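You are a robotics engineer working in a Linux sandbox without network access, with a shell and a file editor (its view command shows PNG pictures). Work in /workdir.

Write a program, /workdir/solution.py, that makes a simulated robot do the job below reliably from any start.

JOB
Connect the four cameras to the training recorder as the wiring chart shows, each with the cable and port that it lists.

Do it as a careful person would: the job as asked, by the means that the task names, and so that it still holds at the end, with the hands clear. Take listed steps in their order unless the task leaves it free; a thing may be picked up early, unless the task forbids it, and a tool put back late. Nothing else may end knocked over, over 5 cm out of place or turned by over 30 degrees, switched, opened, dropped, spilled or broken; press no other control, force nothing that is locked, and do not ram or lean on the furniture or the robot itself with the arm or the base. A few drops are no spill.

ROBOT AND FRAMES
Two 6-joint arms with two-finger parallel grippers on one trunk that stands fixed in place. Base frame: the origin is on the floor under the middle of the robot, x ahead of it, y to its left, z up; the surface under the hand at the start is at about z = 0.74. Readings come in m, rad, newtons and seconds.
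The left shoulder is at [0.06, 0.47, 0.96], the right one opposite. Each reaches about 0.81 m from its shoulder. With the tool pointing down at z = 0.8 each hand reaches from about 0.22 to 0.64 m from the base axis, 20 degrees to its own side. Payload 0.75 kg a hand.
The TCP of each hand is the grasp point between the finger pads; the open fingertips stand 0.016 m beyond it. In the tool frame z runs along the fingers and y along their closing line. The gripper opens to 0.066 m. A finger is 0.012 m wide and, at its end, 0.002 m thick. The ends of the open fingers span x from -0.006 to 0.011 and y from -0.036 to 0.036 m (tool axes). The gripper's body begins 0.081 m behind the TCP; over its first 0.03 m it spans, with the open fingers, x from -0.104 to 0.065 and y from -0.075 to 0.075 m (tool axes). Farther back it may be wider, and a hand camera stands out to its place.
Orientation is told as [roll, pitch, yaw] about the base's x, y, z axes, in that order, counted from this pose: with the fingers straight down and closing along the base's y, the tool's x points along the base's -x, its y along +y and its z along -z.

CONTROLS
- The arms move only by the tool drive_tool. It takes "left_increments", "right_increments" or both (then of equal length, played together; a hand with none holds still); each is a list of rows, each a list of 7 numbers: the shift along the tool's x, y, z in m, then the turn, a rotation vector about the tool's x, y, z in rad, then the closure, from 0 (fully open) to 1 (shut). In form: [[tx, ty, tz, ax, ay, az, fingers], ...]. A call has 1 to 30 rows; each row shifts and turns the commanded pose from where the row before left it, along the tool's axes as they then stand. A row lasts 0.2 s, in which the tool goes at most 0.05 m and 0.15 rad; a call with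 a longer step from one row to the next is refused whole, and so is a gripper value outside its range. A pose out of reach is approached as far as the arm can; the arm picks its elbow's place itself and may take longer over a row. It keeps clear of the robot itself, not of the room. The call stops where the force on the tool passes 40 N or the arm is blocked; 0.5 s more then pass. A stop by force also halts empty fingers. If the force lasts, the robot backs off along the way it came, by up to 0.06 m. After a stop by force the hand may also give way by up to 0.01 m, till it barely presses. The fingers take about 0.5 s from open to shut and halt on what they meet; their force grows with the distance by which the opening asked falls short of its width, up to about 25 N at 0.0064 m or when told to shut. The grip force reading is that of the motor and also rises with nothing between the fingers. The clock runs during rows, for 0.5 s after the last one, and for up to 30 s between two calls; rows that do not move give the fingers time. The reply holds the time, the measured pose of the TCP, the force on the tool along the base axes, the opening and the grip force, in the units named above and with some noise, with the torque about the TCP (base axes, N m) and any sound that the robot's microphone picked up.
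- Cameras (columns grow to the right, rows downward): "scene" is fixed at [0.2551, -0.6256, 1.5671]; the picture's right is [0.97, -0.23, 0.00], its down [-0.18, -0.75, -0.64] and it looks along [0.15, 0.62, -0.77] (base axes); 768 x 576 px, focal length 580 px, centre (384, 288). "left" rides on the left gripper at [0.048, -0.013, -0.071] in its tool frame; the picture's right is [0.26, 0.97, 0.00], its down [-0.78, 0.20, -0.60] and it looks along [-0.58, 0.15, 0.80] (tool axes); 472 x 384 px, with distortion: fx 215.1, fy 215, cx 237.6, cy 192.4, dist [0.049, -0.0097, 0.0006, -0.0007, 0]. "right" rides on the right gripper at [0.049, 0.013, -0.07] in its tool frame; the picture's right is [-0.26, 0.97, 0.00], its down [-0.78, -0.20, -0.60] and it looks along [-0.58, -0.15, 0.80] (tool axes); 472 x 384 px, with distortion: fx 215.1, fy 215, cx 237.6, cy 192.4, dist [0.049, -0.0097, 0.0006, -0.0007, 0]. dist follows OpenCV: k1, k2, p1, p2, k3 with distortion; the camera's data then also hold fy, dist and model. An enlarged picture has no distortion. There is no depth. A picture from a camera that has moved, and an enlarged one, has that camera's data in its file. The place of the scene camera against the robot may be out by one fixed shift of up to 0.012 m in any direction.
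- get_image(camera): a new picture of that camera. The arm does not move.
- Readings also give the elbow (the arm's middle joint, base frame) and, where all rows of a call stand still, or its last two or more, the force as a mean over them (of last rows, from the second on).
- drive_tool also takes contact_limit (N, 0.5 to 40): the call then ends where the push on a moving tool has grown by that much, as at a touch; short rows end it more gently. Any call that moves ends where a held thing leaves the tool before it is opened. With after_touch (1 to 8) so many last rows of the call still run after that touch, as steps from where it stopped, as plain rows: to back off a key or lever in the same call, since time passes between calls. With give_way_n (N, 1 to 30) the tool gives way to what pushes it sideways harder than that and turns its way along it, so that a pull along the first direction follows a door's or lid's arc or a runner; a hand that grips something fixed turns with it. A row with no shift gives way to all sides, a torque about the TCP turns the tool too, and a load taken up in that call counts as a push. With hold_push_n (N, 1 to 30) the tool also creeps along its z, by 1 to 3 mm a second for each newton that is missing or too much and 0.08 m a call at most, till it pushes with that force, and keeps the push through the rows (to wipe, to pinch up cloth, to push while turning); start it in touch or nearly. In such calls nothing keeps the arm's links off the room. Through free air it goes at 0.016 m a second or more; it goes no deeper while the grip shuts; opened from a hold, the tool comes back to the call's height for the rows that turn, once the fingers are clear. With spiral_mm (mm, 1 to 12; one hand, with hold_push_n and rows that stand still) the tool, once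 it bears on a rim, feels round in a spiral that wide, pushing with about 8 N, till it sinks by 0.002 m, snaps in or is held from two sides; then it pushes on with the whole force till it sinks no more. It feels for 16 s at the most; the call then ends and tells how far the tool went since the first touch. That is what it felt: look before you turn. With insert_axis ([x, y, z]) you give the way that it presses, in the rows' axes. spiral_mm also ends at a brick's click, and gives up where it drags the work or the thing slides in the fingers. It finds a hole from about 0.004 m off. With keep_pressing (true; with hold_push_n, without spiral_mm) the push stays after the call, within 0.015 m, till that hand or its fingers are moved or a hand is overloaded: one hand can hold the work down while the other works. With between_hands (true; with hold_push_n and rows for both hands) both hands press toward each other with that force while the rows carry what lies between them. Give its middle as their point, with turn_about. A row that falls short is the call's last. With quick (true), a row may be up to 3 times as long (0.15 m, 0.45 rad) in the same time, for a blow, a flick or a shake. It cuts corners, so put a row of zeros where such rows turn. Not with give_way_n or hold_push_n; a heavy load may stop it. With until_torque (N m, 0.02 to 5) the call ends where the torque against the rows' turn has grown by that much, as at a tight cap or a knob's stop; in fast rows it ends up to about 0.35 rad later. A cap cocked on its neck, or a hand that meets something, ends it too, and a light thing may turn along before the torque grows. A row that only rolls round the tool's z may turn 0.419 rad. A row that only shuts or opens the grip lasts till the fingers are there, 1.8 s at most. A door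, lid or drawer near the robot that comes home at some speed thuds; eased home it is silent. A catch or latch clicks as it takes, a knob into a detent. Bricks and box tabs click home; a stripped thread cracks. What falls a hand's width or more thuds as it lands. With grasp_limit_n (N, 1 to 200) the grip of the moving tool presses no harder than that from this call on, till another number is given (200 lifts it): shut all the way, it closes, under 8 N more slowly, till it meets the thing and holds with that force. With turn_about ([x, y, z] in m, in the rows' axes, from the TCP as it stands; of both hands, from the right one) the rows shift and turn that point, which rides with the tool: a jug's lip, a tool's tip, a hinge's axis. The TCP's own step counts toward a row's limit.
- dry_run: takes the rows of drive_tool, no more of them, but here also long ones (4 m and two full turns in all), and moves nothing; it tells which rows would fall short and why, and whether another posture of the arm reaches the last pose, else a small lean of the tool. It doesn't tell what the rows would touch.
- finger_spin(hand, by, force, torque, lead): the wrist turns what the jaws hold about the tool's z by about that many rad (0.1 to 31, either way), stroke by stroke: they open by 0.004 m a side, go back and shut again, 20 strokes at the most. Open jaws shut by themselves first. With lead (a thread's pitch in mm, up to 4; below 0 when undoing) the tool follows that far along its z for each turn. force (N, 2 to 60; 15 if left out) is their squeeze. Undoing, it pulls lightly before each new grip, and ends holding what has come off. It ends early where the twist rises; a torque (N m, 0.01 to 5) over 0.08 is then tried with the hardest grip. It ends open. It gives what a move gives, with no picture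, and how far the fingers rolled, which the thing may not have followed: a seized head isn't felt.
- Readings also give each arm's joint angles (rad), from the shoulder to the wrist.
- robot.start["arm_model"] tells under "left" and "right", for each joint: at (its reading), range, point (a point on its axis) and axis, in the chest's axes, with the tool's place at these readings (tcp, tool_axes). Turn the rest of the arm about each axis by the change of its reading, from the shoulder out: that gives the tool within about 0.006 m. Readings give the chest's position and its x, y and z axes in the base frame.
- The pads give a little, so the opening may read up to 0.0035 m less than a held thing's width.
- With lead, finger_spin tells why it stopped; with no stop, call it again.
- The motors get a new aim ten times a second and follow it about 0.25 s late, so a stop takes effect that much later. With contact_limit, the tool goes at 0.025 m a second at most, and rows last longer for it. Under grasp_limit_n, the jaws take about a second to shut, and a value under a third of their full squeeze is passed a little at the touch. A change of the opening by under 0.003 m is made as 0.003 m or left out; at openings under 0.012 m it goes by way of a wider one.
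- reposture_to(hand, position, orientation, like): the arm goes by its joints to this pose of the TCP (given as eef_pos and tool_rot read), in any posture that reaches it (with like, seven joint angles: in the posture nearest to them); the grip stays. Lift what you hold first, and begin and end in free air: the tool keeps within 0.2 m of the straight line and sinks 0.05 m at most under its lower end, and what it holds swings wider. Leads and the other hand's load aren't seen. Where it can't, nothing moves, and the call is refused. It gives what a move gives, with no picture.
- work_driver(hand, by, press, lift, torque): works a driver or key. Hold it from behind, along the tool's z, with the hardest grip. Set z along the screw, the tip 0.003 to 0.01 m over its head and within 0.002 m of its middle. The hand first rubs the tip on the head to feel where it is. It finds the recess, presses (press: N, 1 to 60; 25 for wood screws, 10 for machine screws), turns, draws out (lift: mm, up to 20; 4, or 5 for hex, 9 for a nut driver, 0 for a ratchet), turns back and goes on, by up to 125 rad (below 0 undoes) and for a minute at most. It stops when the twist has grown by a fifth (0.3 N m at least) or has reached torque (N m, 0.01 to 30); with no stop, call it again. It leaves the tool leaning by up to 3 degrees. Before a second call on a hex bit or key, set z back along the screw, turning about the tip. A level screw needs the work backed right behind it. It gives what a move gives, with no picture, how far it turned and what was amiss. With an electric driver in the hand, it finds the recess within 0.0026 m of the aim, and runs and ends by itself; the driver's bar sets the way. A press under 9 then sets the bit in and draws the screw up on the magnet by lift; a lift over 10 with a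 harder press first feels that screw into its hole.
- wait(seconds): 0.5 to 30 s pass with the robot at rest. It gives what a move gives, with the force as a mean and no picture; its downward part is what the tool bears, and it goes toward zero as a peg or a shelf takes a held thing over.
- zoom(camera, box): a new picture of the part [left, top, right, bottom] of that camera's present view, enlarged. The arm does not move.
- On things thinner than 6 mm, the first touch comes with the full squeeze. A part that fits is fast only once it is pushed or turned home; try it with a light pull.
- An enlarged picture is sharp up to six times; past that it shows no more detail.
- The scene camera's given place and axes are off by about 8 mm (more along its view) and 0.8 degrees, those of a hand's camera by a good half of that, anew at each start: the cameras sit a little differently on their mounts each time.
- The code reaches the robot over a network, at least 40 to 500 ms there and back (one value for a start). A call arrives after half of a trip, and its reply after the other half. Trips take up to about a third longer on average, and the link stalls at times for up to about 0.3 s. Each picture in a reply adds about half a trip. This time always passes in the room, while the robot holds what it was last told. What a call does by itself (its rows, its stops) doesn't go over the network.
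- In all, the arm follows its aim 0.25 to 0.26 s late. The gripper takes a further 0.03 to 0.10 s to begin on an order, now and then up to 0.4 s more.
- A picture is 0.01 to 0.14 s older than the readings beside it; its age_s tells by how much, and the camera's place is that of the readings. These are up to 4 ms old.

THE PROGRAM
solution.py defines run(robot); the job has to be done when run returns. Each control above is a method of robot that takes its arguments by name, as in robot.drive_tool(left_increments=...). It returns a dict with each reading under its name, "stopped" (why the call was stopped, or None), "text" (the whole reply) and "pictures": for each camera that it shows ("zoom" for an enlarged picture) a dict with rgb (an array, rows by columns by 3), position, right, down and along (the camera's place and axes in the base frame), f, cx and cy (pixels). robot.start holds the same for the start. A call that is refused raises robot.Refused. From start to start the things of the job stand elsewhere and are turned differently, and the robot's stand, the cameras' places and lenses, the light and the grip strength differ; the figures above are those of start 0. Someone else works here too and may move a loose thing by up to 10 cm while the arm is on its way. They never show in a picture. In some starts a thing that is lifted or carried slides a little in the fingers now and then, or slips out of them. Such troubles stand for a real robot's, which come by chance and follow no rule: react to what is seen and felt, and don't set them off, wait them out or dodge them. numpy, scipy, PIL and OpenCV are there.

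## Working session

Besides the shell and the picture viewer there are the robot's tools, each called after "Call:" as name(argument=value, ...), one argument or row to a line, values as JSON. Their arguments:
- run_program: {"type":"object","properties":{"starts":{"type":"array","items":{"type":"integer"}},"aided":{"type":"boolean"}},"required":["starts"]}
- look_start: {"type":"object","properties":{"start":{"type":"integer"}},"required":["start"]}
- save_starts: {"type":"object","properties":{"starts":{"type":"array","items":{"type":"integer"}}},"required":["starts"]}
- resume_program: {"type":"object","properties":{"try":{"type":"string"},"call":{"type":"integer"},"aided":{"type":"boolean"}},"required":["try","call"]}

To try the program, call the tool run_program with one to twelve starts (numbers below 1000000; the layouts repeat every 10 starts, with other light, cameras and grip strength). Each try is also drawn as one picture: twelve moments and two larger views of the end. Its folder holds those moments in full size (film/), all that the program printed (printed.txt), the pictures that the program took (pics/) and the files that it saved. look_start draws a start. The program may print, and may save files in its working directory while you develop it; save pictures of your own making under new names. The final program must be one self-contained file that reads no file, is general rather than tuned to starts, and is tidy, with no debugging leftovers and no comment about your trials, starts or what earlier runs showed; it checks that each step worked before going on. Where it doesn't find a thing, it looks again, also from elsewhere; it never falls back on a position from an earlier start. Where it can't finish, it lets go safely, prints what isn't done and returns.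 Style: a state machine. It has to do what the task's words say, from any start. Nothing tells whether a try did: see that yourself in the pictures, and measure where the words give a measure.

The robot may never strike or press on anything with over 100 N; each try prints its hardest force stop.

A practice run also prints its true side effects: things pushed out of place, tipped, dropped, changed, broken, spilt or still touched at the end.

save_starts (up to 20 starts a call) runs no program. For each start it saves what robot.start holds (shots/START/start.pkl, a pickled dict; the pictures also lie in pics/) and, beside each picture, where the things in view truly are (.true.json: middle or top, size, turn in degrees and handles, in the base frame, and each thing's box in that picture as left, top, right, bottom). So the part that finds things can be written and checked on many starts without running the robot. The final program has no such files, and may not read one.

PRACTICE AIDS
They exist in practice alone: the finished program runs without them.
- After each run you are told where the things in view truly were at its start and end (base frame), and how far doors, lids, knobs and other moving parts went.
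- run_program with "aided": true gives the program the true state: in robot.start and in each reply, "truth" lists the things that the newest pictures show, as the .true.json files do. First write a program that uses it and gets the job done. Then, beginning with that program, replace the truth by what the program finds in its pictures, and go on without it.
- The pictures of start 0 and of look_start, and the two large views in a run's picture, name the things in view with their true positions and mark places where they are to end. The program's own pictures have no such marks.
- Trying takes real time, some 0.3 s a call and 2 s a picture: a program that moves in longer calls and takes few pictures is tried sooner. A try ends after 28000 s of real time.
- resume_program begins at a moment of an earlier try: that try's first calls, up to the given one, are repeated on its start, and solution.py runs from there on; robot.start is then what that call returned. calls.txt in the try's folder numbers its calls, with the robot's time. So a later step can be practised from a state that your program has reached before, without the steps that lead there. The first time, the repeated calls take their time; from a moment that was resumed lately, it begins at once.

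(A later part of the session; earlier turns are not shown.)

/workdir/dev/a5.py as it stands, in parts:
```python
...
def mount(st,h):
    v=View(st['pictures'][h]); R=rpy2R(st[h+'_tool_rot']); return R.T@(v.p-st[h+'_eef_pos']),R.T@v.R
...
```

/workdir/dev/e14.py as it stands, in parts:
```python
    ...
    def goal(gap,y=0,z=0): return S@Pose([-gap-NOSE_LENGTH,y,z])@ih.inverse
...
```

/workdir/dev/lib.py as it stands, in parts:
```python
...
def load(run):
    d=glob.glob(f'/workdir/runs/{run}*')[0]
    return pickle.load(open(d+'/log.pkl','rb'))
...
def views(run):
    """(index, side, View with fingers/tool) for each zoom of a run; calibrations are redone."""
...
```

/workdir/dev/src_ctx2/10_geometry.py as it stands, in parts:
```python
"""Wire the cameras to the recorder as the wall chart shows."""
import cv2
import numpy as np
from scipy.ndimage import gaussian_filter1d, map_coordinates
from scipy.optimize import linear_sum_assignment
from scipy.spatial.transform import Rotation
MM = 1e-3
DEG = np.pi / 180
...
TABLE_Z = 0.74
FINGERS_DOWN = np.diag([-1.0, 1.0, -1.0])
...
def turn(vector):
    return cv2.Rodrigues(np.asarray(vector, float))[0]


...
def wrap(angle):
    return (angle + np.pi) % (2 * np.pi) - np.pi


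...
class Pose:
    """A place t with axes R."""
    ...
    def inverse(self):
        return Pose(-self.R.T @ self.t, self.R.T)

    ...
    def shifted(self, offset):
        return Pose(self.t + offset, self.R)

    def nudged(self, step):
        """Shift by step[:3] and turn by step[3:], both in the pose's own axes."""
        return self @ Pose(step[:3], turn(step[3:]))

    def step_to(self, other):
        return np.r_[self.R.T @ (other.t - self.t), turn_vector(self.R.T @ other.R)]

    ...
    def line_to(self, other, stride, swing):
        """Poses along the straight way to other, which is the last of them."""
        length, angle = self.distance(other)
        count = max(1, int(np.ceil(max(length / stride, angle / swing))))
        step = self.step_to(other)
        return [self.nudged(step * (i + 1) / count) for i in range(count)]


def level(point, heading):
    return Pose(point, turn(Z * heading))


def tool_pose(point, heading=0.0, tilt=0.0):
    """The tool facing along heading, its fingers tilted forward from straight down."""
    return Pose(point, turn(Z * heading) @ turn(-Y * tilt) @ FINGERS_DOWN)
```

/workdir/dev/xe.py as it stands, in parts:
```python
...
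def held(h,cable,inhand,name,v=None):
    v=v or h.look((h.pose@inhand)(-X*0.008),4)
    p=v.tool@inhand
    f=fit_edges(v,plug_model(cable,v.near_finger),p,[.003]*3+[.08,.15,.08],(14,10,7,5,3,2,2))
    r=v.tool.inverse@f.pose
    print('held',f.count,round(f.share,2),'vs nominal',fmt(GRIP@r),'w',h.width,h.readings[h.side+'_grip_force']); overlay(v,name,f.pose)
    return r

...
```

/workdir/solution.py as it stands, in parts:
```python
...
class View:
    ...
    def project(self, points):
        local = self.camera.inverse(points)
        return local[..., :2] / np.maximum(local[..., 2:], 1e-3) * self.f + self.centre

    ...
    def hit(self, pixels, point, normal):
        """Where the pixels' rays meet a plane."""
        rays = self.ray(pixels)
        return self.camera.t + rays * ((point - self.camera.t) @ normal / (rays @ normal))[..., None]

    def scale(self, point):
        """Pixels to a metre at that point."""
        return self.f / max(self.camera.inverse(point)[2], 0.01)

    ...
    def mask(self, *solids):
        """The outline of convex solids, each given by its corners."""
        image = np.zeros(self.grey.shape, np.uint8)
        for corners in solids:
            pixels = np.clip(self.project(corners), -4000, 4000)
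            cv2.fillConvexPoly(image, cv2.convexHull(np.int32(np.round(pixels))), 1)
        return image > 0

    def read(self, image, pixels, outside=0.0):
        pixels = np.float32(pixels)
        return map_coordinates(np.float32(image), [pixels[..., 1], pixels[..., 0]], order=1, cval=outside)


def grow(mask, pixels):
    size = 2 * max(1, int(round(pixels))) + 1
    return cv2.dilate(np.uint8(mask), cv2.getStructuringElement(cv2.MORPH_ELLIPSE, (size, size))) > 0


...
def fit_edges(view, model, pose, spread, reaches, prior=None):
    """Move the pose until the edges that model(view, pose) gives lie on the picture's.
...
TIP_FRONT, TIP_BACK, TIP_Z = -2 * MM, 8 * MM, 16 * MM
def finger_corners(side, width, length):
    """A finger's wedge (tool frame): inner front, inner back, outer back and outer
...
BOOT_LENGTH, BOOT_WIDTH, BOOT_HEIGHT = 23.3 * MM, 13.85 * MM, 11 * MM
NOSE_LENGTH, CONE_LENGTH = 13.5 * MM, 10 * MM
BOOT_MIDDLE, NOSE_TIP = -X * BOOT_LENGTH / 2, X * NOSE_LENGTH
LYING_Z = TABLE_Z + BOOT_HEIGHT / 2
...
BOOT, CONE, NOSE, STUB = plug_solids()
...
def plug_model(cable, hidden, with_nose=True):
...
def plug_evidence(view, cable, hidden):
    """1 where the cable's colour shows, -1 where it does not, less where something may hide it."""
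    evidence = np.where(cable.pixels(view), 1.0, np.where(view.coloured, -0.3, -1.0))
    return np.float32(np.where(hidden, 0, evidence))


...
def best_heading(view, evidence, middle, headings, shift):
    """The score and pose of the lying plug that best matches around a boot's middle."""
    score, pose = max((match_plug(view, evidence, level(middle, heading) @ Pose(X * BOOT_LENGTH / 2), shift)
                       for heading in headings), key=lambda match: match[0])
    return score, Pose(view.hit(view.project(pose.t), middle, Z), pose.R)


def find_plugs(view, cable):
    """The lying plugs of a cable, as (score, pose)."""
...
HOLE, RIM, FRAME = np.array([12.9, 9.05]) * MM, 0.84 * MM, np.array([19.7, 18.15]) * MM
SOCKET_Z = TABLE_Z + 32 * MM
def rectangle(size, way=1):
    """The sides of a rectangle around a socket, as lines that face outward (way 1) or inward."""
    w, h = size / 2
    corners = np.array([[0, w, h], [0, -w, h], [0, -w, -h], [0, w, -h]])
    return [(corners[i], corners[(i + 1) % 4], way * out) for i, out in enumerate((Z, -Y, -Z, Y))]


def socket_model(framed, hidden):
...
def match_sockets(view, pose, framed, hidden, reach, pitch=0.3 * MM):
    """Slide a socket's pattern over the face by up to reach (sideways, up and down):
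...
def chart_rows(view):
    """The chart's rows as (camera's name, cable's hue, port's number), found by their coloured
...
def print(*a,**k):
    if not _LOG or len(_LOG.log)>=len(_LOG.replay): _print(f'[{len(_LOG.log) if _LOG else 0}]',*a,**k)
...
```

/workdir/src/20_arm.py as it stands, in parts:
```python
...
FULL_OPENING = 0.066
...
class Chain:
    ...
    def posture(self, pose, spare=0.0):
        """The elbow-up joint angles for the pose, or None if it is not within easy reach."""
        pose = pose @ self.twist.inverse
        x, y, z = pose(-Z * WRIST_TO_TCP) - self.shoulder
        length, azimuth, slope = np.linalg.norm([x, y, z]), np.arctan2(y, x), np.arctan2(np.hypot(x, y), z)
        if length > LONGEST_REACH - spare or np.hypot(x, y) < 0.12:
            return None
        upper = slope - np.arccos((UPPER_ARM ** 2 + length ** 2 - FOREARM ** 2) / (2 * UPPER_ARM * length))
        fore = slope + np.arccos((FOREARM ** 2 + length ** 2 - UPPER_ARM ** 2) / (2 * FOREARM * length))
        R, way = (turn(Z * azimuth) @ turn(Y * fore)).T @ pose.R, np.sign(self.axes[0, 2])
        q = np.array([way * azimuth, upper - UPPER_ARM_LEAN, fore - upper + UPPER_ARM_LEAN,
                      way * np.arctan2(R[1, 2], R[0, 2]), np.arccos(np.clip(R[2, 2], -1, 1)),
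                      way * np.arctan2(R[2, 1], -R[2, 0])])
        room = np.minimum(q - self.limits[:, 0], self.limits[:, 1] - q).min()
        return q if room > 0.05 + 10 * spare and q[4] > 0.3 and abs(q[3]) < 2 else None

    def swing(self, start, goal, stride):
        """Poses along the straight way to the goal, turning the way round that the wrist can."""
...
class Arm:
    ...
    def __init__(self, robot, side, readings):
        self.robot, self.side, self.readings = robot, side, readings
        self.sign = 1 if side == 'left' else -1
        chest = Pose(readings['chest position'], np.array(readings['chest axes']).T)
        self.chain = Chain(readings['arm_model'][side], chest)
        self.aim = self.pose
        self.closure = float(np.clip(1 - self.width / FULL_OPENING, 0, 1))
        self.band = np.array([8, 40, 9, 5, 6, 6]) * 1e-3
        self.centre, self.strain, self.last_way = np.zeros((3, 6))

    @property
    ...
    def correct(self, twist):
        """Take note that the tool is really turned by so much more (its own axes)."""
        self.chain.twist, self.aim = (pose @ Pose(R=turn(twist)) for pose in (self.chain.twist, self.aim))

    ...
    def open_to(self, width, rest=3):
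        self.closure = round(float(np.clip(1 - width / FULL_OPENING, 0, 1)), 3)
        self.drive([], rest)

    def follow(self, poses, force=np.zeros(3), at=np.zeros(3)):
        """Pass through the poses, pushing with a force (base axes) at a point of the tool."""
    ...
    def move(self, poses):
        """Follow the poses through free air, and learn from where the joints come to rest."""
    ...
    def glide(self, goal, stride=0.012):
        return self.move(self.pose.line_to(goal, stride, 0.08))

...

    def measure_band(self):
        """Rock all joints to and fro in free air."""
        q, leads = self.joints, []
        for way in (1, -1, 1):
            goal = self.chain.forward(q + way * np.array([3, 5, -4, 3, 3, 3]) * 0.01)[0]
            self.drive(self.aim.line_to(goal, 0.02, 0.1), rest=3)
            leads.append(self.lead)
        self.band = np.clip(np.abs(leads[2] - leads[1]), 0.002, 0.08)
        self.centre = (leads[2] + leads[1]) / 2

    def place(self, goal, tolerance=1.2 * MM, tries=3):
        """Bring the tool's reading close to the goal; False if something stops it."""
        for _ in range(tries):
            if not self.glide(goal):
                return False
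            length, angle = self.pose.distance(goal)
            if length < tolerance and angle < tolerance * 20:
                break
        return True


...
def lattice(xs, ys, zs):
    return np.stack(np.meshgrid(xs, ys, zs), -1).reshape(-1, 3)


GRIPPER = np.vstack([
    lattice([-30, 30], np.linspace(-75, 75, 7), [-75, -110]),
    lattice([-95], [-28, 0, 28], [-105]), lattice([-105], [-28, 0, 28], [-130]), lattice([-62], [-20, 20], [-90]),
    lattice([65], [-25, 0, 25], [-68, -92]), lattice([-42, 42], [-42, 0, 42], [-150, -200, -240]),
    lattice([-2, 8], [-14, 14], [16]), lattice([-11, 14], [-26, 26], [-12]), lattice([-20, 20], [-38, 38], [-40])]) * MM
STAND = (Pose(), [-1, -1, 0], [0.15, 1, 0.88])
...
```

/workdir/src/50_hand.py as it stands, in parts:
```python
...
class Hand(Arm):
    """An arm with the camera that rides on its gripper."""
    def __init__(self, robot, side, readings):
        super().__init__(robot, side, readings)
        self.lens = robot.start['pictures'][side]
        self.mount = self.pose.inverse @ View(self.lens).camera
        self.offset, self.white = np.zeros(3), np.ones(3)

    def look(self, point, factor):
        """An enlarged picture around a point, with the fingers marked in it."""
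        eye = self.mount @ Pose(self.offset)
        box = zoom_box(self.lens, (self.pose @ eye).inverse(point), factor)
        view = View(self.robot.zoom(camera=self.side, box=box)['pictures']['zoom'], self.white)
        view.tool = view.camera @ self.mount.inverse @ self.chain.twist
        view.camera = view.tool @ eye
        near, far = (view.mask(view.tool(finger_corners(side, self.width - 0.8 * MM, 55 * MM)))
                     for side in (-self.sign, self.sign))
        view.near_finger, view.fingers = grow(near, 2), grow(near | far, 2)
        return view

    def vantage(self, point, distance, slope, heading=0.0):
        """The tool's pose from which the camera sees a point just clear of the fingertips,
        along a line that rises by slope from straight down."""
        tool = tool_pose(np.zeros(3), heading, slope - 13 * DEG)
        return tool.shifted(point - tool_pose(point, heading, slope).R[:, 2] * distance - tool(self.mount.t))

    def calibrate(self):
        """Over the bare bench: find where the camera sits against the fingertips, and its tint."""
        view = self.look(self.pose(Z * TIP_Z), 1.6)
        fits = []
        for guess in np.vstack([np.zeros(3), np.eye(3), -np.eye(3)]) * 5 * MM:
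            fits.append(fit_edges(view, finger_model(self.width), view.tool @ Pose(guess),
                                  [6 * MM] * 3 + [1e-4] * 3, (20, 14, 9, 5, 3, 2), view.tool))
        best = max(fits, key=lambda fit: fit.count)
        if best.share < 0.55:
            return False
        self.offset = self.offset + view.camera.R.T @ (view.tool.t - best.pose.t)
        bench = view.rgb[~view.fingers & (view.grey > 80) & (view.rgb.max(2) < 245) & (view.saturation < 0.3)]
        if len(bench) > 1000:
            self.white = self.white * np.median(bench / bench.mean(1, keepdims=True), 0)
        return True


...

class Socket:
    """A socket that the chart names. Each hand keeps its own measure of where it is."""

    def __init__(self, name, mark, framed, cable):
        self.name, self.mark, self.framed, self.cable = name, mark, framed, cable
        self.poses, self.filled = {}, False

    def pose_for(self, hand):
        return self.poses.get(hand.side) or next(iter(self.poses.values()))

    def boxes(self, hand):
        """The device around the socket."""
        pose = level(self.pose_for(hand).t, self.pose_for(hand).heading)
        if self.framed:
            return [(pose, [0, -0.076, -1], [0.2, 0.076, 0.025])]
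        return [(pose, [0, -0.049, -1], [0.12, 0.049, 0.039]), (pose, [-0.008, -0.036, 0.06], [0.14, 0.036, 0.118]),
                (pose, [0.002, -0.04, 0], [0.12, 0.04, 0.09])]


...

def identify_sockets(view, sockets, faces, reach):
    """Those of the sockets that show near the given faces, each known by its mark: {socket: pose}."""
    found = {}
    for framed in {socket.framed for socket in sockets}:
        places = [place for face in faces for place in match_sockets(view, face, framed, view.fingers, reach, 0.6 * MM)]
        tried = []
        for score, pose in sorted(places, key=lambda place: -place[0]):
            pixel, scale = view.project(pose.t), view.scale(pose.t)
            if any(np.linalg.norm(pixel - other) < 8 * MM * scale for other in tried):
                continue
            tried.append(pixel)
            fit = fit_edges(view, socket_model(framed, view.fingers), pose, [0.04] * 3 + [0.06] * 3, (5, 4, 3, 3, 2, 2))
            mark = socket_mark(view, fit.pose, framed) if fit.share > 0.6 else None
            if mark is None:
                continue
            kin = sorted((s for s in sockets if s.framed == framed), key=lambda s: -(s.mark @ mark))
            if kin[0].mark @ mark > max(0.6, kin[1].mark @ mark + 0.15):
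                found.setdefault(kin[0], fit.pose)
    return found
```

```bash
cd /workdir; python3 - <<'E'
s=open('src/20_arm.py').read()
a=s.index("    def measure_band");b=s.index("    def place")
s=s[:a]+s[b:]
s=s.replace("np.array([8, 40, 9, 5, 6, 6])","np.array([6, 39, 12, 6, 7, 4])")
s=s.replace("        self.centre, self.strain, self.last_way = np.zeros((3, 6))\n","        self.centre = np.array([0, -7, 0, 0, 0, 0]) * 1e-3\n        self.strain, self.last_way = np.zeros((2, 6))\n")
s=s.replace("and q[4] > 0.3 and abs(q[3]) < 2 else None","and q[4] > 0.06 and abs(q[3]) < 2.4 else None")
a=s.index("STAND = ")
s=s[:a]+'''STAND = (Pose(), [-1, -1, 0], [0.168, 1, 0.89])


def clearance(boxes, points):
    """How far the points stay out of the boxes, each given by a pose and two corners."""
    gaps = []
    for pose, low, high in boxes:
        local = (points - pose.t) @ pose.R
        gaps.append(np.maximum(low - local, local - high).max(1).min())
    return min(gaps)
'''
open('src/20_arm.py','w').write(s)

s=open('src/50_hand.py').read()
s=s.replace('''        self.offset, self.white = np.zeros(3), np.ones(3)
''','''        self.offset, self.white = np.zeros(3), np.ones(3)
        self.obstacles = [STAND]

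    def can(self, pose, gap=4 * MM, spare=0.0):
        """Whether the tool reaches the pose and stays clear of everything there."""
        return self.chain.posture(pose, spare) is not None and clearance(self.obstacles, pose(GRIPPER)) > gap

    def go(self, goal, height=0.0):
        """Rise to that height or more, cross over and come down on the goal; True if it got there."""
        start = self.pose
        for z in max(height, min(start.t[2], goal.t[2])) + np.arange(0, 0.3, 0.025):
            up, over = (pose.shifted(Z * max(0, z - pose.t[2])) for pose in (start, goal))
            way = self.chain.swing(up, over, 0.03)
            gap = min(0.02, *(clearance(self.obstacles, pose(GRIPPER)) - 2 * MM for pose in (up, over)))
            if all(self.can(pose, gap, -5 * MM) for pose in way):
                break
        else:
            dbg('no route', fmt(start), fmt(goal))  #D
            return False
        rise = start.line_to(up, 0.02, 0.1) if up.t[2] > start.t[2] else []
        fall = over.line_to(goal, 0.02, 0.1) if over.t[2] > goal.t[2] else []
        return self.move(rise + way + fall) and self.pose.distance(goal)[0] < 0.02
''')
a=s.index("    def vantage");b=s.index("    def calibrate")
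s=s[:a]+'''    def vantage(self, point, distance, slope, heading=0.0, lean=0.0):
        """The tool's pose from which the camera sees a point just clear of the fingertips, along
        a line that rises by slope from straight down and leans toward the arm's own side."""
        tool = tool_pose(np.zeros(3), heading, slope - 13 * DEG)
        tool = tool.shifted(-tool_pose(point, heading, slope).R[:, 2] * distance - tool(self.mount.t))
        return Pose(point, turn(-X * self.sign * lean)) @ tool

'''+s[b:]
a=s.index("class Socket");b=s.index("def identify_sockets")
s=s[:a]+'''COLOUR_NAMES = {'red': 0, 'orange': 25, 'yellow': 55, 'green': 135, 'blue': 215, 'purple': 265, 'pink': 320}


class Socket:
    """A socket that the chart names. Each hand keeps its own measure of where it is."""

    def __init__(self, name, mark, framed, cable):
        self.name, self.mark, self.framed, self.cable = name, mark, framed, cable
        self.rough, self.poses = None, {}
        self.filled, self.setbacks = False, 0

    def pose_for(self, hand):
        return self.poses.get(hand.side) or next(iter(self.poses.values()), self.rough)

    def boxes(self, hand):
        """The device around the socket."""
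        pose = level(np.r_[self.pose_for(hand).t[:2], SOCKET_Z], self.pose_for(hand).heading)
        if self.framed:
            return [(pose, [0, -0.076, -1], [0.2, 0.076, 0.025])]
        return [(pose, [0, -0.049, -1], [0.12, 0.049, 0.039]), (pose, [0.002, -0.04, 0], [0.12, 0.04, 0.09]),
                (pose, [-0.008, -0.036, 0.06], [0.14, 0.036, 0.118])]


class Cable:
    """A row of the chart: a cable, known by its hue, and its two sockets."""

    def __init__(self, row, hues):
        camera, self.hue, port = row
        gaps = wrap(np.array(hues) - self.hue) / 2
        self.hues = (gaps[gaps < -1e-6].max(initial=-35 * DEG), gaps[gaps > 1e-6].min(initial=35 * DEG))
        self.name = min(COLOUR_NAMES, key=lambda name: abs(wrap(COLOUR_NAMES[name] * DEG - self.hue)))
        self.sockets = [Socket(f"the {self.name} cable's camera", camera, False, self),
                        Socket(f"the {self.name} cable's recorder port", port, True, self)]

    @property
    def open_sockets(self):
        return [socket for socket in self.sockets if socket.poses and not socket.filled]

    def pixels(self, view):
        offset = np.angle(view.chroma * np.exp(-1j * self.hue))
        return view.coloured & (offset > self.hues[0]) & (offset < self.hues[1])


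'''+s[b:]
open('src/50_hand.py','w').write(s)
E
cat > src/55_plan.py <<'E'


# ---------------------------------------------------------------- choosing what to take, and how

SEATED_DEPTH = 10.3 * MM
HOVER = 0.11


class Grip:
    """A way to pinch a lying plug: the fingers tilted along it, skewed across it and rolled
    about it. Shutting them squares the plug up."""

    def __init__(self, tilt, skew=0, roll=0):
        self.square = skew == 0 and roll == 0
        self.R = turn(Z * skew * DEG) @ turn(X * roll * DEG) @ turn(-Y * tilt * DEG) @ FINGERS_DOWN
        self.span = BOOT_WIDTH / np.cos(skew * DEG) + 10 * MM * abs(np.tan(skew * DEG))
        self.cost = abs(tilt - 25) / 12 + (abs(skew) / 18) ** 1.3 + (abs(roll) / 10) ** 1.3
        self.tool = self.placed(self.span + 10 * MM)
        self.held = self.tool.inverse if self.square else Grip(tilt).held
        self.name = (tilt, skew, roll)  #D

    def placed(self, opening, back=0.0):
        """The tool in the plug's frame, its fingertips just over the bench."""
        tips = np.vstack([finger_corners(side, opening, 0)[:4] for side in (1, -1)]) @ self.R.T
        middle = BOOT_MIDDLE - X * back - tips.mean(0)
        return Pose([middle[0], middle[1], 1.2 * MM - BOOT_HEIGHT / 2 - tips[:, 2].min()], self.R)


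GRIPS = sorted((Grip(tilt, skew, roll) for tilt in (25, 32, 40, 17, 8, -5, -20, -35)
                for skew in (0, 15, -15, 30, -30, 42, -42, 54, -54) for roll in (0, 9, -9, 17, -17)),
               key=lambda grip: grip.cost)


def backed(tool, distance):
    return tool @ Pose(-Z * distance)


def at_socket(socket_pose, held, depth, aside=0.0, up=0.0):
    """The tool's pose that puts the held plug's tip that deep into a socket."""
    return socket_pose @ Pose([depth - NOSE_LENGTH, aside, up]) @ held.inverse


def can_insert(hand, socket, held, spare=0.0):
    return hand.side in socket.poses and all(
        hand.can(at_socket(socket.poses[hand.side], held, depth), spare / 2, spare) for depth in (SEATED_DEPTH, -0.04))


def can_take(hand, plug, grip, spare=0.0):
    return all(hand.can(backed(plug @ grip.tool, distance), 3 * MM + spare, spare) for distance in (0, 0.04, HOVER))


def clutter(view, plug, tool, opening):
    """The share of the fingertips' way to a lying plug that other things cover."""
    others = view.coloured & ~grow(view.mask(*(plug(solid) for solid in (BOOT, CONE, NOSE, STUB))),
                                   1 + 0.7 * MM * view.scale(plug.t))
    reach = opening / 2 + 3.5 * MM
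    points = tool(lattice(np.linspace(TIP_FRONT - MM, TIP_BACK + MM, 7), np.linspace(-reach, reach, 25), [TIP_Z]))
    points[:, 2] = plug.t[2] - 2 * MM
    return view.read(others, view.project(points)).mean()


class Sighting:
    """A loose plug as one picture shows it; mate is the cable's other plug, if that shows too."""

    def __init__(self, cable, view, score, pose, mate):
        self.cable, self.view, self.score, self.pose, self.mate = cable, view, score, pose, mate


def loose_plugs(view, hand, cable):
    plugs = find_plugs(view, cable)
    for socket in cable.sockets:
        if socket.filled:
            pose = socket.pose_for(hand)
            seated = view.hit(view.project(pose(X * (SEATED_DEPTH - NOSE_LENGTH))), Z * LYING_Z, Z)
            doubt = 0.02 + 0.08 * np.linalg.norm(seated - view.camera.t)
            plugs = [(score, plug) for score, plug in plugs if np.linalg.norm(plug.t - seated) > doubt
                     or abs(wrap(plug.heading - pose.heading)) > 40 * DEG]
    plugs = plugs[:len(cable.open_sockets)]
    return [Sighting(cable, view, score, pose, plugs[1 - k][1] if len(plugs) > 1 else None)
            for k, (score, pose) in enumerate(plugs)]


class Pick:
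    """A plan to take a plug for a socket; unless it is direct, the plug is only moved to a better place."""

    def __init__(self, sighting, socket, hand, grip, direct):
        self.sighting, self.socket, self.hand, self.grip, self.direct = sighting, socket, hand, grip, direct
        self.plug, self.cable = sighting.pose, sighting.cable
        self.cost = grip.cost + 3 * (not direct) + 2 * socket.setbacks + 8 * max(0, 0.85 - sighting.score)
        self.cost += 10 * clutter(sighting.view, self.plug, self.plug @ grip.tool, grip.span + 10 * MM)
        self.cost -= 25 * self.plug.t[0] + 8 * any(other.filled for other in self.cable.sockets)
        if sighting.mate is not None:
            other, = (s for s in self.cable.sockets if s is not socket)
            mate_on_left = self.plug.inverse(sighting.mate.t)[1] > 0
            self.cost += 5 * (mate_on_left != (other.pose_for(hand).t[1] > socket.pose_for(hand).t[1]))


def plan_picks(sightings, hands):
    """The ways to go on, the best first."""
    picks = []
    for sighting in sightings:
        for hand in hands:
            grips = list(islice((grip for grip in GRIPS if can_take(hand, sighting.pose, grip)), 8))
            for socket in sighting.cable.open_sockets if grips else []:
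                picks.append(Pick(sighting, socket, hand, grips[0], False))
                picks += [Pick(sighting, socket, hand, grip, True) for grip in grips
                          if can_insert(hand, socket, grip.held, 3 * MM)]
    return sorted(picks, key=lambda pick: pick.cost)


def lying_about(views, cable):
    """Points on the bench that other cables cover."""
    points = [np.zeros((1, 3))]
    for view in views:
        others = view.coloured & (view.saturation > 0.3) & ~view.fingers & ~cable.pixels(view)
        points.append(view.hit(np.argwhere(others[::3, ::3])[:, ::-1] * 3, Z * LYING_Z, Z))
    return np.vstack(points)


def resting_place(pick, held, hands, views):
    """Where to lay the held plug so that a hand can take it from there straight to its socket."""
    takers = [(hand, grip) for hand in hands for grip in GRIPS[:4]
              if grip.square and can_insert(hand, pick.socket, grip.held, 4 * MM)]
    others, anchor = cKDTree(lying_about(views, pick.cable)), pick.plug(-X * 0.16)
    places = []
    for x, y, heading in lattice(np.arange(0.27, 0.46, 0.02), np.arange(-0.36, 0.37, 0.02), np.arange(-120, 121, 15)):
        place = level([x, y, LYING_Z], heading * DEG)
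        pull = place(-X * 0.05) - anchor
        cost = 10 * np.linalg.norm(place.t - pick.plug.t) + 30 * max(0, 0.11 - np.linalg.norm(pull))
        cost += (wrap(place.heading - np.arctan2(pull[1], pull[0])) / (40 * DEG)) ** 2
        room = others.query(place(lattice([-0.025, -0.01, 0.01], [0], [0])))[0].min()
        places.append((cost + 120 * max(0, 0.04 - room), place))
    for _, place in sorted(places, key=lambda entry: entry[0]):
        tool = place @ held.inverse
        if all(pick.hand.can(tool.shifted(Z * z), 0.012, 4 * MM) for z in (0, 0.06)) and any(
                can_take(hand, place, grip, 0.015) for hand, grip in takers):
            return place
    return None
E
cat > src/60_job.py <<'E'


# ---------------------------------------------------------------- the job

CABLE_COUNT = 4
MOST_PICKS = 60
CARRY_Z = TABLE_Z + 0.085


class Job:
    """The state machine: each state is a method that returns the next one, or None at the end."""

    def __init__(self, robot):
        readings = dict(robot.start)
        self.hands = [Hand(robot, side, readings) for side in ('left', 'right')]
        self.hand = self.hands[0]
        self.cables, self.sockets, self.views = [], [], []
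        self.pick = self.held = self.target = None
        self.picks_left, self.tries_left = MOST_PICKS, 0

    def run(self):
        state = self.calibrate
        while state:
            checkpoint(self, state)  #D
            state = state()

    # ------------------------------------------------------------ helpers

    def park(self, hand):
        return hand.go(tool_pose([0.27, 0.4 * hand.sign, 1.08]))

    def use(self, hand):
        if hand is not self.hand:
            self.park(self.hand)
        self.hand = hand
        return hand

    def note_devices(self):
        for hand in self.hands:
            hand.obstacles = [STAND] + [box for s in self.sockets if s.rough for box in s.boxes(hand)]

    def tip(self):
        """The held plug's tip in the socket's frame."""
        return (self.target.inverse @ self.hand.pose @ self.held)(NOSE_TIP)

    def holding(self):
        return abs(self.hand.width - BOOT_WIDTH + MM) < 1.6 * MM

    def fit_held(self, view, wide=False):
        """Measure how the plug sits between the fingers; True if it shows there."""
        model = plug_model(self.pick.cable, view.near_finger)
        starts = [np.zeros(6)]
        if wide:
            starts += [np.r_[x, 0, 0, 0, pitch, 0] for x in (-5 * MM, 0, 5 * MM) for pitch in (-0.25, 0, 0.25)]
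        fit = max((fit_edges(view, model, view.tool @ self.held.nudged(start), [3 * MM] * 3 + [0.08, 0.15, 0.08],
                             (14, 10, 7, 5, 3, 2, 2)) for start in starts), key=lambda fit: fit.count)
        dbg('held', fit.count, round(fit.share, 2), fmt(self.pick.grip.held.inverse @ view.tool.inverse @ fit.pose), 'w', self.hand.width)  #D
        shot(view, 'held', fit.pose)  #D
        if fit.share < 0.6 or fit.count < 40:
            return not wide and self.fit_held(view, True)
        self.held = view.tool.inverse @ fit.pose
        return True

    def fit_lying(self, shift, span):
        """Measure the plug below the hand; the picture, or None if it does not show."""
        pick = self.pick
        view = self.hand.look(pick.plug(BOOT_MIDDLE), 2.8)
        score, pose = best_heading(view, plug_evidence(view, pick.cable, view.fingers), pick.plug(BOOT_MIDDLE),
                                   pick.plug.heading + np.arange(-span, span + 1, 4) * DEG, shift)
        fit = fit_edges(view, plug_model(pick.cable, view.fingers), pose, [0.01] * 3 + [0.05, 0.05, 0.2],
                        (10, 7, 5, 3, 2, 2))
        dbg('lying', round(score, 2), fit.count, round(fit.share, 2), fmt(fit.pose))  #D
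        shot(view, 'lying', fit.pose)  #D
        if score < 0.5 or fit.share < 0.35:
            return None
        pick.plug = level(fit.pose(BOOT_MIDDLE), fit.pose.heading) @ Pose(-BOOT_MIDDLE)
        return view

    # ------------------------------------------------------------ getting to know the place

    def calibrate(self):
        self.park(self.hands[1])
        for hand in self.hands:
            self.use(hand).open_to(FULL_OPENING)
            for x, y, z in ((0.33, 0.12, 0.93), (0.3, 0.25, 0.88), (0.33, 0.04, 0.88), (0.3, 0.4, 0.9)):
                if hand.go(tool_pose([x, y * hand.sign, z], 0, -12 * DEG)) and hand.calibrate():
                    break
            dbg('calibrated', hand.side, hand.offset * 1e3, hand.white)  #D
        return self.read_chart

    def read_chart(self):
        """Both hands look at the chart; its level bars also tell how each is twisted."""
        rows = []
        for hand in self.hands[::-1]:
            self.use(hand)
            for y, z in ((0, 1.01), (0, 0.94), (0, 1.08), (0.15, 1.01), (-0.15, 1.01), (0, 1.18)):
                if not hand.go(hand.vantage(np.array([0.7, y, z]), 0.48, 88 * DEG)):
                    continue
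                seen, slants = chart_rows(hand.look(np.array([0.7, y, z - 0.04]), 1.5))
                rows += [row for row in seen if all(abs(wrap(row[1] - known[1])) > 10 * DEG for known in rows)]
                dbg('chart', hand.side, np.array([row[1] for row in seen]) / DEG, np.array(slants) / DEG)  #D
                if len(slants) > 1:
                    hand.correct(-Z * np.median(slants))
                    if len(rows) >= CABLE_COUNT:
                        break
        self.cables = [Cable(row, [other[1] for other in rows]) for row in rows]
        self.sockets = [socket for cable in self.cables for socket in cable.sockets]
        return self.find_devices if len(rows) > 1 else self.finish

    def find_devices(self):
        for x, y in ((0.49, 0.3), (0.49, 0.04), (0.49, -0.3), (0.49, -0.1), (0.52, 0.2), (0.46, 0.42),
                     (0.52, -0.2), (0.46, -0.42), (0.55, 0.01)):
            hand, point = self.use(self.hands[y < 0]), np.array([x, y, SOCKET_Z + 0.01])
            if not hand.go(hand.vantage(point, 0.34, 57 * DEG)):
                continue
            for aside in (Y * 0.08, -Y * 0.08):
                faces = [Pose(point + aside + X * depth) for depth in (-0.05, 0, 0.05)]
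                seen = identify_sockets(hand.look(point + aside, 2.4), self.sockets, faces, (0.16, 0.05))
                dbg('far', y, [socket.name for socket in seen])  #D
                for socket, pose in seen.items():
                    socket.rough = socket.rough or pose
            if all(socket.rough for socket in self.sockets):
                break
        self.note_devices()
        return self.measure_sockets

    def measure_sockets(self):
        """Each hand takes a close look at the sockets that it may reach."""
        for hand in self.hands[::-1]:
            sockets = [s for s in self.sockets if s.rough and s.rough.t[1] * hand.sign > -0.13]
            for socket in sorted(sockets, key=lambda s: -s.rough.t[1] * hand.sign):
                for distance, slope, heading in ((0.15, 48, 0), (0.16, 36, 0), (0.16, 52, -15), (0.19, 60, -8)):
                    guess = socket.pose_for(hand)
                    pose = hand.vantage(guess.t, distance, slope * DEG, heading * DEG * hand.sign)
                    if hand.side in socket.poses and socket.framed or not hand.can(pose, 0.012):
                        continue
                    if hand.chain.posture(pose)[4] < 0.2 or not self.use(hand).go(pose):
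                        continue
                    view = hand.look(guess(Z * (-0.008 if socket.framed else 0.012)), 2.3)
                    seen = identify_sockets(view, self.sockets, [level(guess.t, 0)], (0.06, 0.035))
                    dbg('near', hand.side, [(s.name, fmt(p)) for s, p in seen.items()])  #D
                    for other, place in seen.items():
                        other.poses[hand.side] = place
                    if socket in seen:
                        break
        self.note_devices()
        return self.survey

    # ------------------------------------------------------------ fetching a plug

    def survey(self):
        """Look over the bench and choose the next plug."""
        cables = [cable for cable in self.cables if cable.open_sockets]
        if not cables or not self.picks_left:
            return self.finish
        self.picks_left -= 1
        begun = {cable for cable in cables if any(socket.filled for socket in cable.sockets)}
        middle = np.mean([socket.rough.t[0] for socket in self.sockets if socket.rough]) - 0.17
        own = self.hand.sign
        self.views, picks = [], []
        for x, y in ((0, 0.11 * own), (0, -0.11 * own), (0, 0.34 * own), (0, 0.55 * own), (0, -0.34 * own),
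                     (0, -0.55 * own), (-0.1, 0), (0.1, 0), (-0.1, 0.25), (0.1, 0.25), (-0.1, -0.25), (0.1, -0.25)):
            hand = self.use(self.hands[y < 0] if abs(y) > 0.2 else self.hand)
            point = np.array([middle + x, y, TABLE_Z])
            lean = np.arctan2(max(0.08 - y * hand.sign, -0.02), 0.4)
            hand.open_to(FULL_OPENING, 0)
            if not hand.go(hand.vantage(point - Y * hand.sign * 0.05, 0.42, 10 * DEG, 0, lean + 7 * DEG)):
                continue
            self.views.append(hand.look(point + X * 0.03, 2.0))
            sightings = [plug for cable in cables for plug in loose_plugs(self.views[-1], hand, cable)]
            dbg('survey', hand.side, y, [(s.cable.name, round(s.score, 2), *np.round(s.pose.t[:2], 3), round(s.pose.heading / DEG)) for s in sightings])  #D
            shot(self.views[-1], 'survey', *[s.pose for s in sightings])  #D
            picks += plan_picks(sightings, self.hands)
            if len(self.views) > 1 and picks and begun <= {pick.cable for pick in picks}:
                break
        if not picks:
            return self.finish
        self.pick = min(picks, key=lambda pick: pick.cost)
        self.tries_left = 3
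        return self.approach

    def approach(self):
        """Hover over the plug, and plan again from the closer view."""
        pick, hand = self.pick, self.use(self.pick.hand)
        say('pick', pick.socket.name, hand.side, pick.grip.name, 'direct' if pick.direct else 'relay', np.round(pick.plug.t[:2], 3), round(pick.plug.heading / DEG), round(pick.cost, 1))  #D
        hand.open_to(FULL_OPENING, 0)
        hover = backed(pick.plug @ pick.grip.tool, HOVER)
        if not hand.go(hover):
            return self.setback
        view = hand.look(pick.plug(BOOT_MIDDLE), 1.7)
        sightings = loose_plugs(view, hand, pick.cable)
        shot(view, 'hover', *[s.pose for s in sightings])  #D
        picks = plan_picks([s for s in sightings if np.linalg.norm(s.pose.t - pick.plug.t) < 0.08], self.hands)
        if not picks:
            return self.setback
        self.pick = min(picks, key=lambda other: other.cost + 1.5 * (other.hand is not hand)
                        + 3 * (other.socket is not pick.socket))
        self.views.append(view)
        self.tries_left -= 1
        shift, angle = hover.distance(backed(self.pick.plug @ self.pick.grip.tool, HOVER))
        if self.pick.hand is not hand or (angle > 0.6 and self.tries_left > 0):
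            return self.approach if self.tries_left >= 0 else self.setback
        return self.grasp

    def grasp(self):
        """Come down on the plug in steps, measuring it anew, and pinch it."""
        pick, hand, grip = self.pick, self.hand, self.pick.grip
        dbg('grasp', pick.socket.name, grip.name, pick.direct, fmt(pick.plug))  #D
        if not hand.go(backed(pick.plug @ grip.tool, 0.045)):
            return self.setback
        view = self.fit_lying(0.015, 12)
        if view is None:
            return self.setback
        opening, back = min(((grip.span + margin * MM, back * MM) for margin in (12, 9, 6) for back in (0, 3, -3, 6)),
                            key=lambda way: clutter(view, pick.plug, pick.plug @ grip.placed(*way), way[0])
                            + 2 * abs(way[1]) - 2 * way[0])
        tool = grip.placed(opening, back)
        dbg('opening', opening, back, clutter(view, pick.plug, pick.plug @ tool, opening))  #D
        hand.open_to(opening, 0)
        if not hand.glide((pick.plug @ tool).shifted(Z * 0.014)) or self.fit_lying(5 * MM, 4) is None:
            return self.setback
        hand.place((pick.plug @ tool).shifted(Z * 0.011), 1.5 * MM, 2)
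        hand.place(pick.plug @ tool, 1.5 * MM, 2)
        dbg('down', np.round(hand.pose.step_to(pick.plug @ tool) * 1e3, 1))  #D
        hand.open_to(0, 5)
        self.held = Pose(grip.held.t, grip.held.R) @ Pose(X * back)
        return self.lift

    def lift(self):
        hand = self.hand
        dbg('width', hand.width)  #D
        if hand.width < 7 * MM:
            return self.setback
        hand.glide(hand.pose.shifted(Z * 0.025))
        seen = self.fit_held(hand.look((hand.pose @ self.held)(-X * 8 * MM), 4))
        self.tries_left = 3
        if seen and self.holding() and can_insert(hand, self.pick.socket, self.held):
            return self.carry
        return self.lay_down

    def lay_down(self):
        """Put the plug where it is easier to take, for this hand or the other."""
        hand = self.hand
        place = resting_place(self.pick, self.held, self.hands, self.views)
        say('lay down', place and fmt(place))  #D
        if place is not None:
            tool = place @ self.held.inverse
            if hand.go(tool.shifted(Z * 0.02), CARRY_Z - 0.02):
                hand.glide(tool.shifted(Z * MM), 6 * MM)
        return self.let_go

    def setback(self):
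        say('setback')  #D
        self.pick.socket.setbacks += 1
        return self.let_go

    def let_go(self):
        hand = self.hand
        if hand.width < 0.022:
            hand.open_to(0.018)
            hand.open_to(0.024)
        hand.glide(hand.pose.shifted(Z * 0.02))
        hand.glide(backed(hand.pose, 0.03), 0.02)
        return self.survey

    # ------------------------------------------------------------ plugging in

    def carry(self):
        hand = self.hand
        self.target = self.pick.socket.poses[hand.side]
        if hand.go(at_socket(self.target, self.held, -0.04, 0, 0.01), CARRY_Z):
            return self.align
        return self.lay_down

    def align(self):
        """Close in on the socket, a little to its side so that the camera sees both it and the plug."""
        hand, socket = self.hand, self.pick.socket
        self.tries_left -= 1
        found = 0
        for gap, aside, reach in ((28, 6, 14), (16, 5, 8), (8, 4, 4)):
            if not hand.glide(at_socket(self.target, self.held, -gap * MM, -aside * MM * hand.sign, -3 * MM)):
                return self.lay_down
            view = hand.look(((hand.pose @ self.held).t + self.target.t) / 2, 3.4)
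            if hand.width < 7 * MM:
                return self.setback
            if not self.fit_held(view) or not can_insert(hand, socket, self.held, -3 * MM):
                return self.lay_down
            plug = view.tool @ self.held
            hidden = view.fingers | grow(view.mask(plug(NOSE), plug(BOOT)) | view.coloured & (view.saturation > 0.3), 3)
            places = match_sockets(view, self.target, socket.framed, hidden, [(reach if found else 14) * MM] * 2)
            if places:
                fit = fit_edges(view, socket_model(socket.framed, hidden), places[0][1],
                                [8 * MM] * 3 + [0.015] * 3, (6, 4, 3, 2))
                dbg('socket', round(places[0][0], 2), fit.count, round(fit.share, 2), fmt(fit.pose), 'tip', np.round((fit.pose.inverse @ plug)(NOSE_TIP) * 1e3, 1))  #D
                shot(view, 'align', plug, socket=fit.pose)  #D
                if fit.share > 0.6:
                    self.target, found = fit.pose, found + 1
            if not found:
                return self.align if self.tries_left > 0 else self.lay_down
        return self.enter

    def enter(self):
        """Touch the socket lightly and rub the tip over it until it slips in."""
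        hand, tip = self.hand, self.held(NOSE_TIP)
        push = self.target.R[:, 0] * 5

        def at(depth, aside=0.0, up=0.0):
            return at_socket(self.target, self.held, depth * MM, aside * MM, up * MM)

        for depth in (-6, -4, -2):
            hand.glide(at(depth))
        dbg('before', np.round(self.tip() * 1e3, 1))  #D
        hand.follow([at(-1), at(0), at(0)], push, tip)
        for way in (1, -1, 1.4, -1.4, 0):
            dbg('enter', np.round(self.tip() * 1e3, 1))  #D
            if self.tip()[0] > 2.8 * MM:
                return self.seat
            if way:
                ups = np.resize([-1.35, 1.5, 1.5, 1.35, -1.5, -1.5], 24) * abs(way)
                sweep = [at(0, aside, up) for aside, up in zip(np.linspace(-1.8, 1.8, 24) * way, ups)]
                hand.follow(sweep + [at(0)] * 2, push, tip)
        shot(hand.look(self.target.t, 5), 'stuck')  #D
        say('not entered')  #D
        hand.follow([hand.pose])
        hand.glide(hand.pose.shifted(-self.target.R[:, 0] * 0.02))
        return self.align if self.tries_left > 0 else self.lay_down

    def seat(self):
        """Push straight, harder and harder, until the plug is home."""
        hand, tip = self.hand, self.held(NOSE_TIP)
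        for force in (10, 15, 20, 25):
            depth = self.tip()[0]
            path = [at_socket(self.target, self.held, depth + k * 0.5 * MM, *self.tip()[1:]) for k in (1, 2, 2)]
            hand.follow(path, self.target.R[:, 0] * force, tip)
            dbg('seat', force, np.round(self.tip() * 1e3, 1), hand.readings[hand.side + '_ft_force'], hand.readings['stopped'])  #D
        hand.follow([hand.pose] * 2)
        dbg('eased', np.round(self.tip() * 1e3, 1))  #D
        self.fit_held(hand.look(self.target.t, 4))
        say('seated', np.round(self.tip() * 1e3, 1))  #D
        self.pick.socket.filled = True
        return self.release

    def release(self):
        hand = self.hand
        hand.open_to(0.024)
        hand.glide(backed(hand.pose, 0.03))
        shot(hand.look(self.target.t, 5), 'released')  #D
        hand.glide(backed(hand.pose, 0.04), 0.02)
        return self.survey

    def finish(self):
        for hand in self.hands:
            self.park(hand)
        if len(self.cables) < CABLE_COUNT:
            print(f'Not done: only {len(self.cables)} rows of the chart could be read.')
        for socket in self.sockets:
            if not socket.filled:
                print(f'Not done: {socket.name} is not connected.')


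def run(robot):
    Job(robot).run()
E
sed -i 's/^import cv2$/from itertools import islice\n\nimport cv2/; s/^from scipy.optimize import linear_sum_assignment$/from scipy.spatial import cKDTree/' src/10_geometry.py
cat > dev/logwrap.py <<'E'


# ---- development wrapper
import pickle as _pk, time as _tm, io as _io, glob as _gl, copy as _cp, os as _os
np.set_printoptions(precision=3,suppress=True,linewidth=250,legacy='1.25')
class _Log:
    def __init__(s,r): s.r=r; s.start=r.start; s.Refused=r.Refused; s.log=[]; s.base=0; s.snaps={}
    def __getattr__(s,n):
        if n.startswith('__'): raise AttributeError(n)
        f=getattr(s.r,n)
        def g(**k):
            try: o=f(**k)
            except s.Refused as e:
                dbg('REFUSED',n,e); raise
            q={a:b for a,b in o.items() if a not in('pictures','text')}
            q['pictures']={c:{**p,'rgb':cv2.imencode('.png',p['rgb'])[1].tobytes()} for c,p in o.get('pictures',{}).items()}
            s.log.append((n,'',k,q))
            if o.get('stopped'): dbg('   [stopped]',o['stopped'][:150])
            for l in o.get('text','').split('\n'):
                if any(w in l for w in('sound','heard','click','thud','microphone','short')): dbg('   [text]',l[:200])
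            return o
        return g
_LOG=None
def _n(): return _LOG.base+len(_LOG.log) if _LOG else 0
def dbg(*a):
    with open('dbg.txt','a') as f: print(f'[{_n()}]',*a,file=f)
def say(*a): dbg('##',*a)
def shot(view,name,*plugs,socket=None):
    _os.makedirs('v',exist_ok=True); overlay(view,f'v/{_n():04d}_{name}',plugs,socket)
def checkpoint(job,state):
    dbg('--',state.__name__,'t',round(job.hand.readings['time_s']),'cpu',round(_tm.process_time()))
    if state.__name__ in('survey','inspect'):
        keep=job.views,job.pick; job.views,job.pick=[],None
        for h in job.hands: h.robot=None
        rd=job.hand.readings; rd.pop('pictures',None)
        _LOG.snaps[_n()]=(state.__name__,_flat(job))
        for h in job.hands: h.robot=_LOG
        job.views,job.pick=keep
class _P(_pk.Pickler):
    def persistent_id(s,o): return o.__name__ if isinstance(o,type) and o.__name__ in globals() and globals()[o.__name__] is o and o.__module__==Job.__module__ else None
    def reducer_override(s,o):
        if type(o).__module__==Job.__module__ and not isinstance(o,type): return (object.__new__,(type(o),),o.__dict__)
        return NotImplemented
class _U(_pk.Unpickler):
    def persistent_load(s,n): return globals()[n]
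def _flat(o):
    b=_io.BytesIO(); _P(b).dump(o); return b.getvalue()
_run=run
def run(robot):
    global _LOG
    _LOG=r=_Log(robot)
    try:
        if 'RESUME' in globals():
            start,log,snaps=_pk.load(open(_gl.glob(f'/workdir/runs/{RESUME[0]}*')[0]+'/log.pkl','rb'))
            r.start=start; r.base=RESUME[1]; name,flat=snaps[RESUME[1]]
            job=Job(r); old=_U(_io.BytesIO(flat)).load(); job.__dict__.update(old.__dict__)
            for h in job.hands: h.robot=r
            job.note_devices()
            state=getattr(job,name)
            if 'resumed' in globals(): state=resumed(job) or None
            while state:
                checkpoint(job,state); state=state()
        else: _run(r)
    finally: _pk.dump((r.start,r.log,r.snaps),open('log.pkl','wb'))
E
cat > dev/xcommon.py <<'E'


def overlay(view,name,plugs=(),socket=None,S=1.5):
    im=cv2.resize(np.uint8(np.clip(view.rgb,0,255)),None,fx=S,fy=S,interpolation=cv2.INTER_CUBIC)
    px=lambda P:np.int32(((view.project(P)+0.5)*S-0.5)*16)
    for plug in plugs:
        for s in(BOOT,CONE,NOSE): cv2.polylines(im,[cv2.convexHull(px(plug(s)))],True,(0,0,255),1,cv2.LINE_AA,4)
    if socket is not None:
        for sz in(HOLE,HOLE+2*RIM): cv2.polylines(im,[px(socket(np.array([l[0] for l in rectangle(sz)])))],True,(255,0,0),1,cv2.LINE_AA,4)
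    cv2.imwrite(name+'.jpg',im[::-1,::-1,::-1])
def fmt(p): return f'{np.round(p.t*1e3,1)} ypr {np.round(Rotation.from_matrix(p.R).as_euler("ZYX",degrees=True),1)}'
E
cat > dev/build.sh <<'E'
#!/bin/bash
# usage: build.sh [extra-files...]   (RESUME="('022_start0',120)" in the environment to resume)
cd /workdir; cat src/[1-6]*.py dev/xcommon.py "$@" dev/logwrap.py > solution.py
[ -n "$RESUME" ] && echo "RESUME=$RESUME" >> solution.py
python3 -m py_compile solution.py
E
sed -i 's/return pickle.load(open(d+.\/log.pkl.,.rb.))/return pickle.load(open(d+"\/log.pkl","rb"))[:2]/' dev/lib.py
echo 'dbg=say=shot=checkpoint=lambda *a,**k:None' >> dev/lib.py
python3 - <<'E'
s=open('/workdir/src/60_job.py').read()
s=s.replace("            hand.open_to(FULL_OPENING, 0)\n            if not hand.go(hand.vantage(point - Y","            hand.open_to(FULL_OPENING, 0)\n            if not hand.go(hand.vantage(point - Y")
s=s.replace("self.hands[y < 0]","self.hands[int(y < 0)]")
open('/workdir/src/60_job.py','w').write(s)
E
dev/build.sh
```

```text
(no output)
```

Call:
run_program(
  starts=[0],
)

```text
start 0: the program ran to its end; ended at 1391 s after 742 calls; force stops 1, the hardest at 40 N; side effects: none; picture: runs/022_start0/film.png
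truly, at the start (base frame, m): red network cable middle [0.344, 0.314, 0.743]; red plug middle [0.255, 0.158, 0.745], turned 163.0 degrees; red plug middle [0.3, 0.13, 0.745], turned 163.0 degrees; green network cable middle [0.372, -0.231, 0.743]; green plug middle [0.349, -0.048, 0.745], turned -2.0 degrees; green plug middle [0.397, -0.049, 0.745], turned -2.0 degrees; orange network cable middle [0.412, 0.3, 0.745]; orange plug middle [0.391, 0.109, 0.745], turned 179.0 degrees; orange plug middle [0.431, 0.128, 0.745], turned 174.0 degrees; purple network cable middle [0.288, -0.235, 0.743]; purple plug middle [0.254, -0.055, 0.745], turned 4.0 degrees; purple plug middle [0.302, -0.051, 0.745], turned 4.0 degrees
truly, at the end (base frame, m): red network cable middle [0.282, 0.045, 0.748]; red plug middle [0.457, -0.058, 0.772], turned -90.0 degrees; red plug middle [0.28, -0.095, 0.745], turned 172.0 degrees; green network cable middle [0.343, 0.058, 0.747]; green plug middle [0.32, 0.219, 0.745], turned -12.0 degrees; green plug middle [0.451, 0.194, 0.772], turned -86.0 degrees; orange network cable middle [0.278, -0.18, 0.755]; orange plug middle [0.456, -0.275, 0.772], turned -89.0 degrees; orange plug middle [0.457, -0.094, 0.772], turned -89.0 degrees; purple network cable middle [0.25, -0.173, 0.741]; purple plug middle [0.388, 0.0, 0.747], turned -24.0 degrees
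Not done: the purple cable's camera is not connected.
Not done: the red cable's camera is not connected.
```

```bash
cd /workdir; grep -E '##|stopped|text|no route' runs/022_start0/dbg.txt | cut -c1-170 | head -90; tail -1 runs/022_start0/dbg.txt
```

```text
[30] no route [317.3 208.7 940.4] ypr [178.   44.  177.8] [259.1 432.8 949.9] ypr [180.  44. 180.]
[34] no route [ 315.7 -206.7  956.5] ypr [179.7  44.8 178.1] [ 258.2 -434.   951.5] ypr [180.  44. 180.]
[59] ## pick the green cable's recorder port right (25, 0, 0) direct [ 0.408 -0.05 ] 88 -10.2
[85]    [stopped] stopped in row 3 (right hand): the force on the tool passed its limit at 40 N (the readings are from after the stop); the commanded pose is now the me
[85] seat 25 [ 3.1 -2.8 -2.2] [-3.9, -7.0, -0.1] stopped in row 3 (right hand): the force on the tool passed its limit at 40 N (the readings are from after the stop); the
[87] ## seated [ 2.1 -1.7 -1.4]
[96] ## pick the green cable's camera left (25, -15, 0) direct [0.34  0.062] 76 -15.7
[98] ## setback
[104] ## pick the green cable's camera left (25, -15, -17) direct [0.443 0.04 ] 76 -14.3
[131] ## not entered
[148] ## not entered
[168] ## seated [7.5 0.4 0.1]
[177] ## pick the purple cable's recorder port right (25, 0, 0) direct [ 0.306 -0.056] 88 -7.7
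[207] ## seated [ 1.5 -2.3  0.6]
[216] ## pick the orange cable's camera left (25, 15, 9) relay [0.396 0.101] -92 -5.2
[228] ## lay down [ 290.  -100.   745.5] ypr [-90.   0.   0.]
[239] ## pick the orange cable's camera right (25, 0, 0) direct [ 0.297 -0.109] -108 -7.4
[266] ## not entered
[283] ## not entered
[300] ## not entered
[302] ## lay down [ 290.  -120.   745.5] ypr [-90.   0.   0.]
[312] ## pick the orange cable's recorder port right (32, 15, 17) direct [ 0.447 -0.158] -76 -7.8
[339]    [text] heard: snap
[341] ## seated [14.8  0.6  0.1]
[349] ## pick the orange cable's camera right (25, 0, 0) direct [ 0.286 -0.125] -100 -15.2
[378] ## not entered
[395] ## not entered
[412] ## not entered
[414] ## lay down [ 270.  -160.   745.5] ypr [-90.   0.   0.]
[424] ## pick the orange cable's camera right (25, 0, 0) direct [ 0.307 -0.177] -48 -15.7
[451] ## not entered
[468] ## not entered
[485] ## not entered
[487] ## lay down [ 370.  -240.   745.5] ypr [-45.   0.   0.]
[497] ## pick the orange cable's camera right (25, 0, 0) direct [ 0.383 -0.235] -32 -17.6
[525] ## not entered
[542] ## not entered
[559] ## not entered
[561] ## lay down [ 390.  -240.   745.5] ypr [-30.   0.   0.]
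[571] ## pick the orange cable's camera right (25, 0, 0) direct [ 0.402 -0.231] -20 -18.1
[599] ## not entered
[616] ## not entered
[633] ## not entered
[635] ## lay down [ 410.  -240.   745.5] ypr [-15.   0.   0.]
[645] ## pick the orange cable's camera right (25, 0, 0) direct [ 0.416 -0.234] -16 -18.4
[673]    [text] heard: snap
[675] ## seated [13.7  0.6  0.7]
[684] ## pick the red cable's recorder port left (25, 0, 0) relay [0.268 0.141] -124 -2.7
[695] ## lay down [270.  -40.  745.5] ypr [-90.   0.   0.]
[706] ## pick the red cable's recorder port right (17, 0, 0) direct [ 0.277 -0.056] -88 -6.0
[734]    [text] heard: snap
[736] ## seated [14.4 -0.2 -0.8]
[740] -- finish t 1385 cpu 29
```

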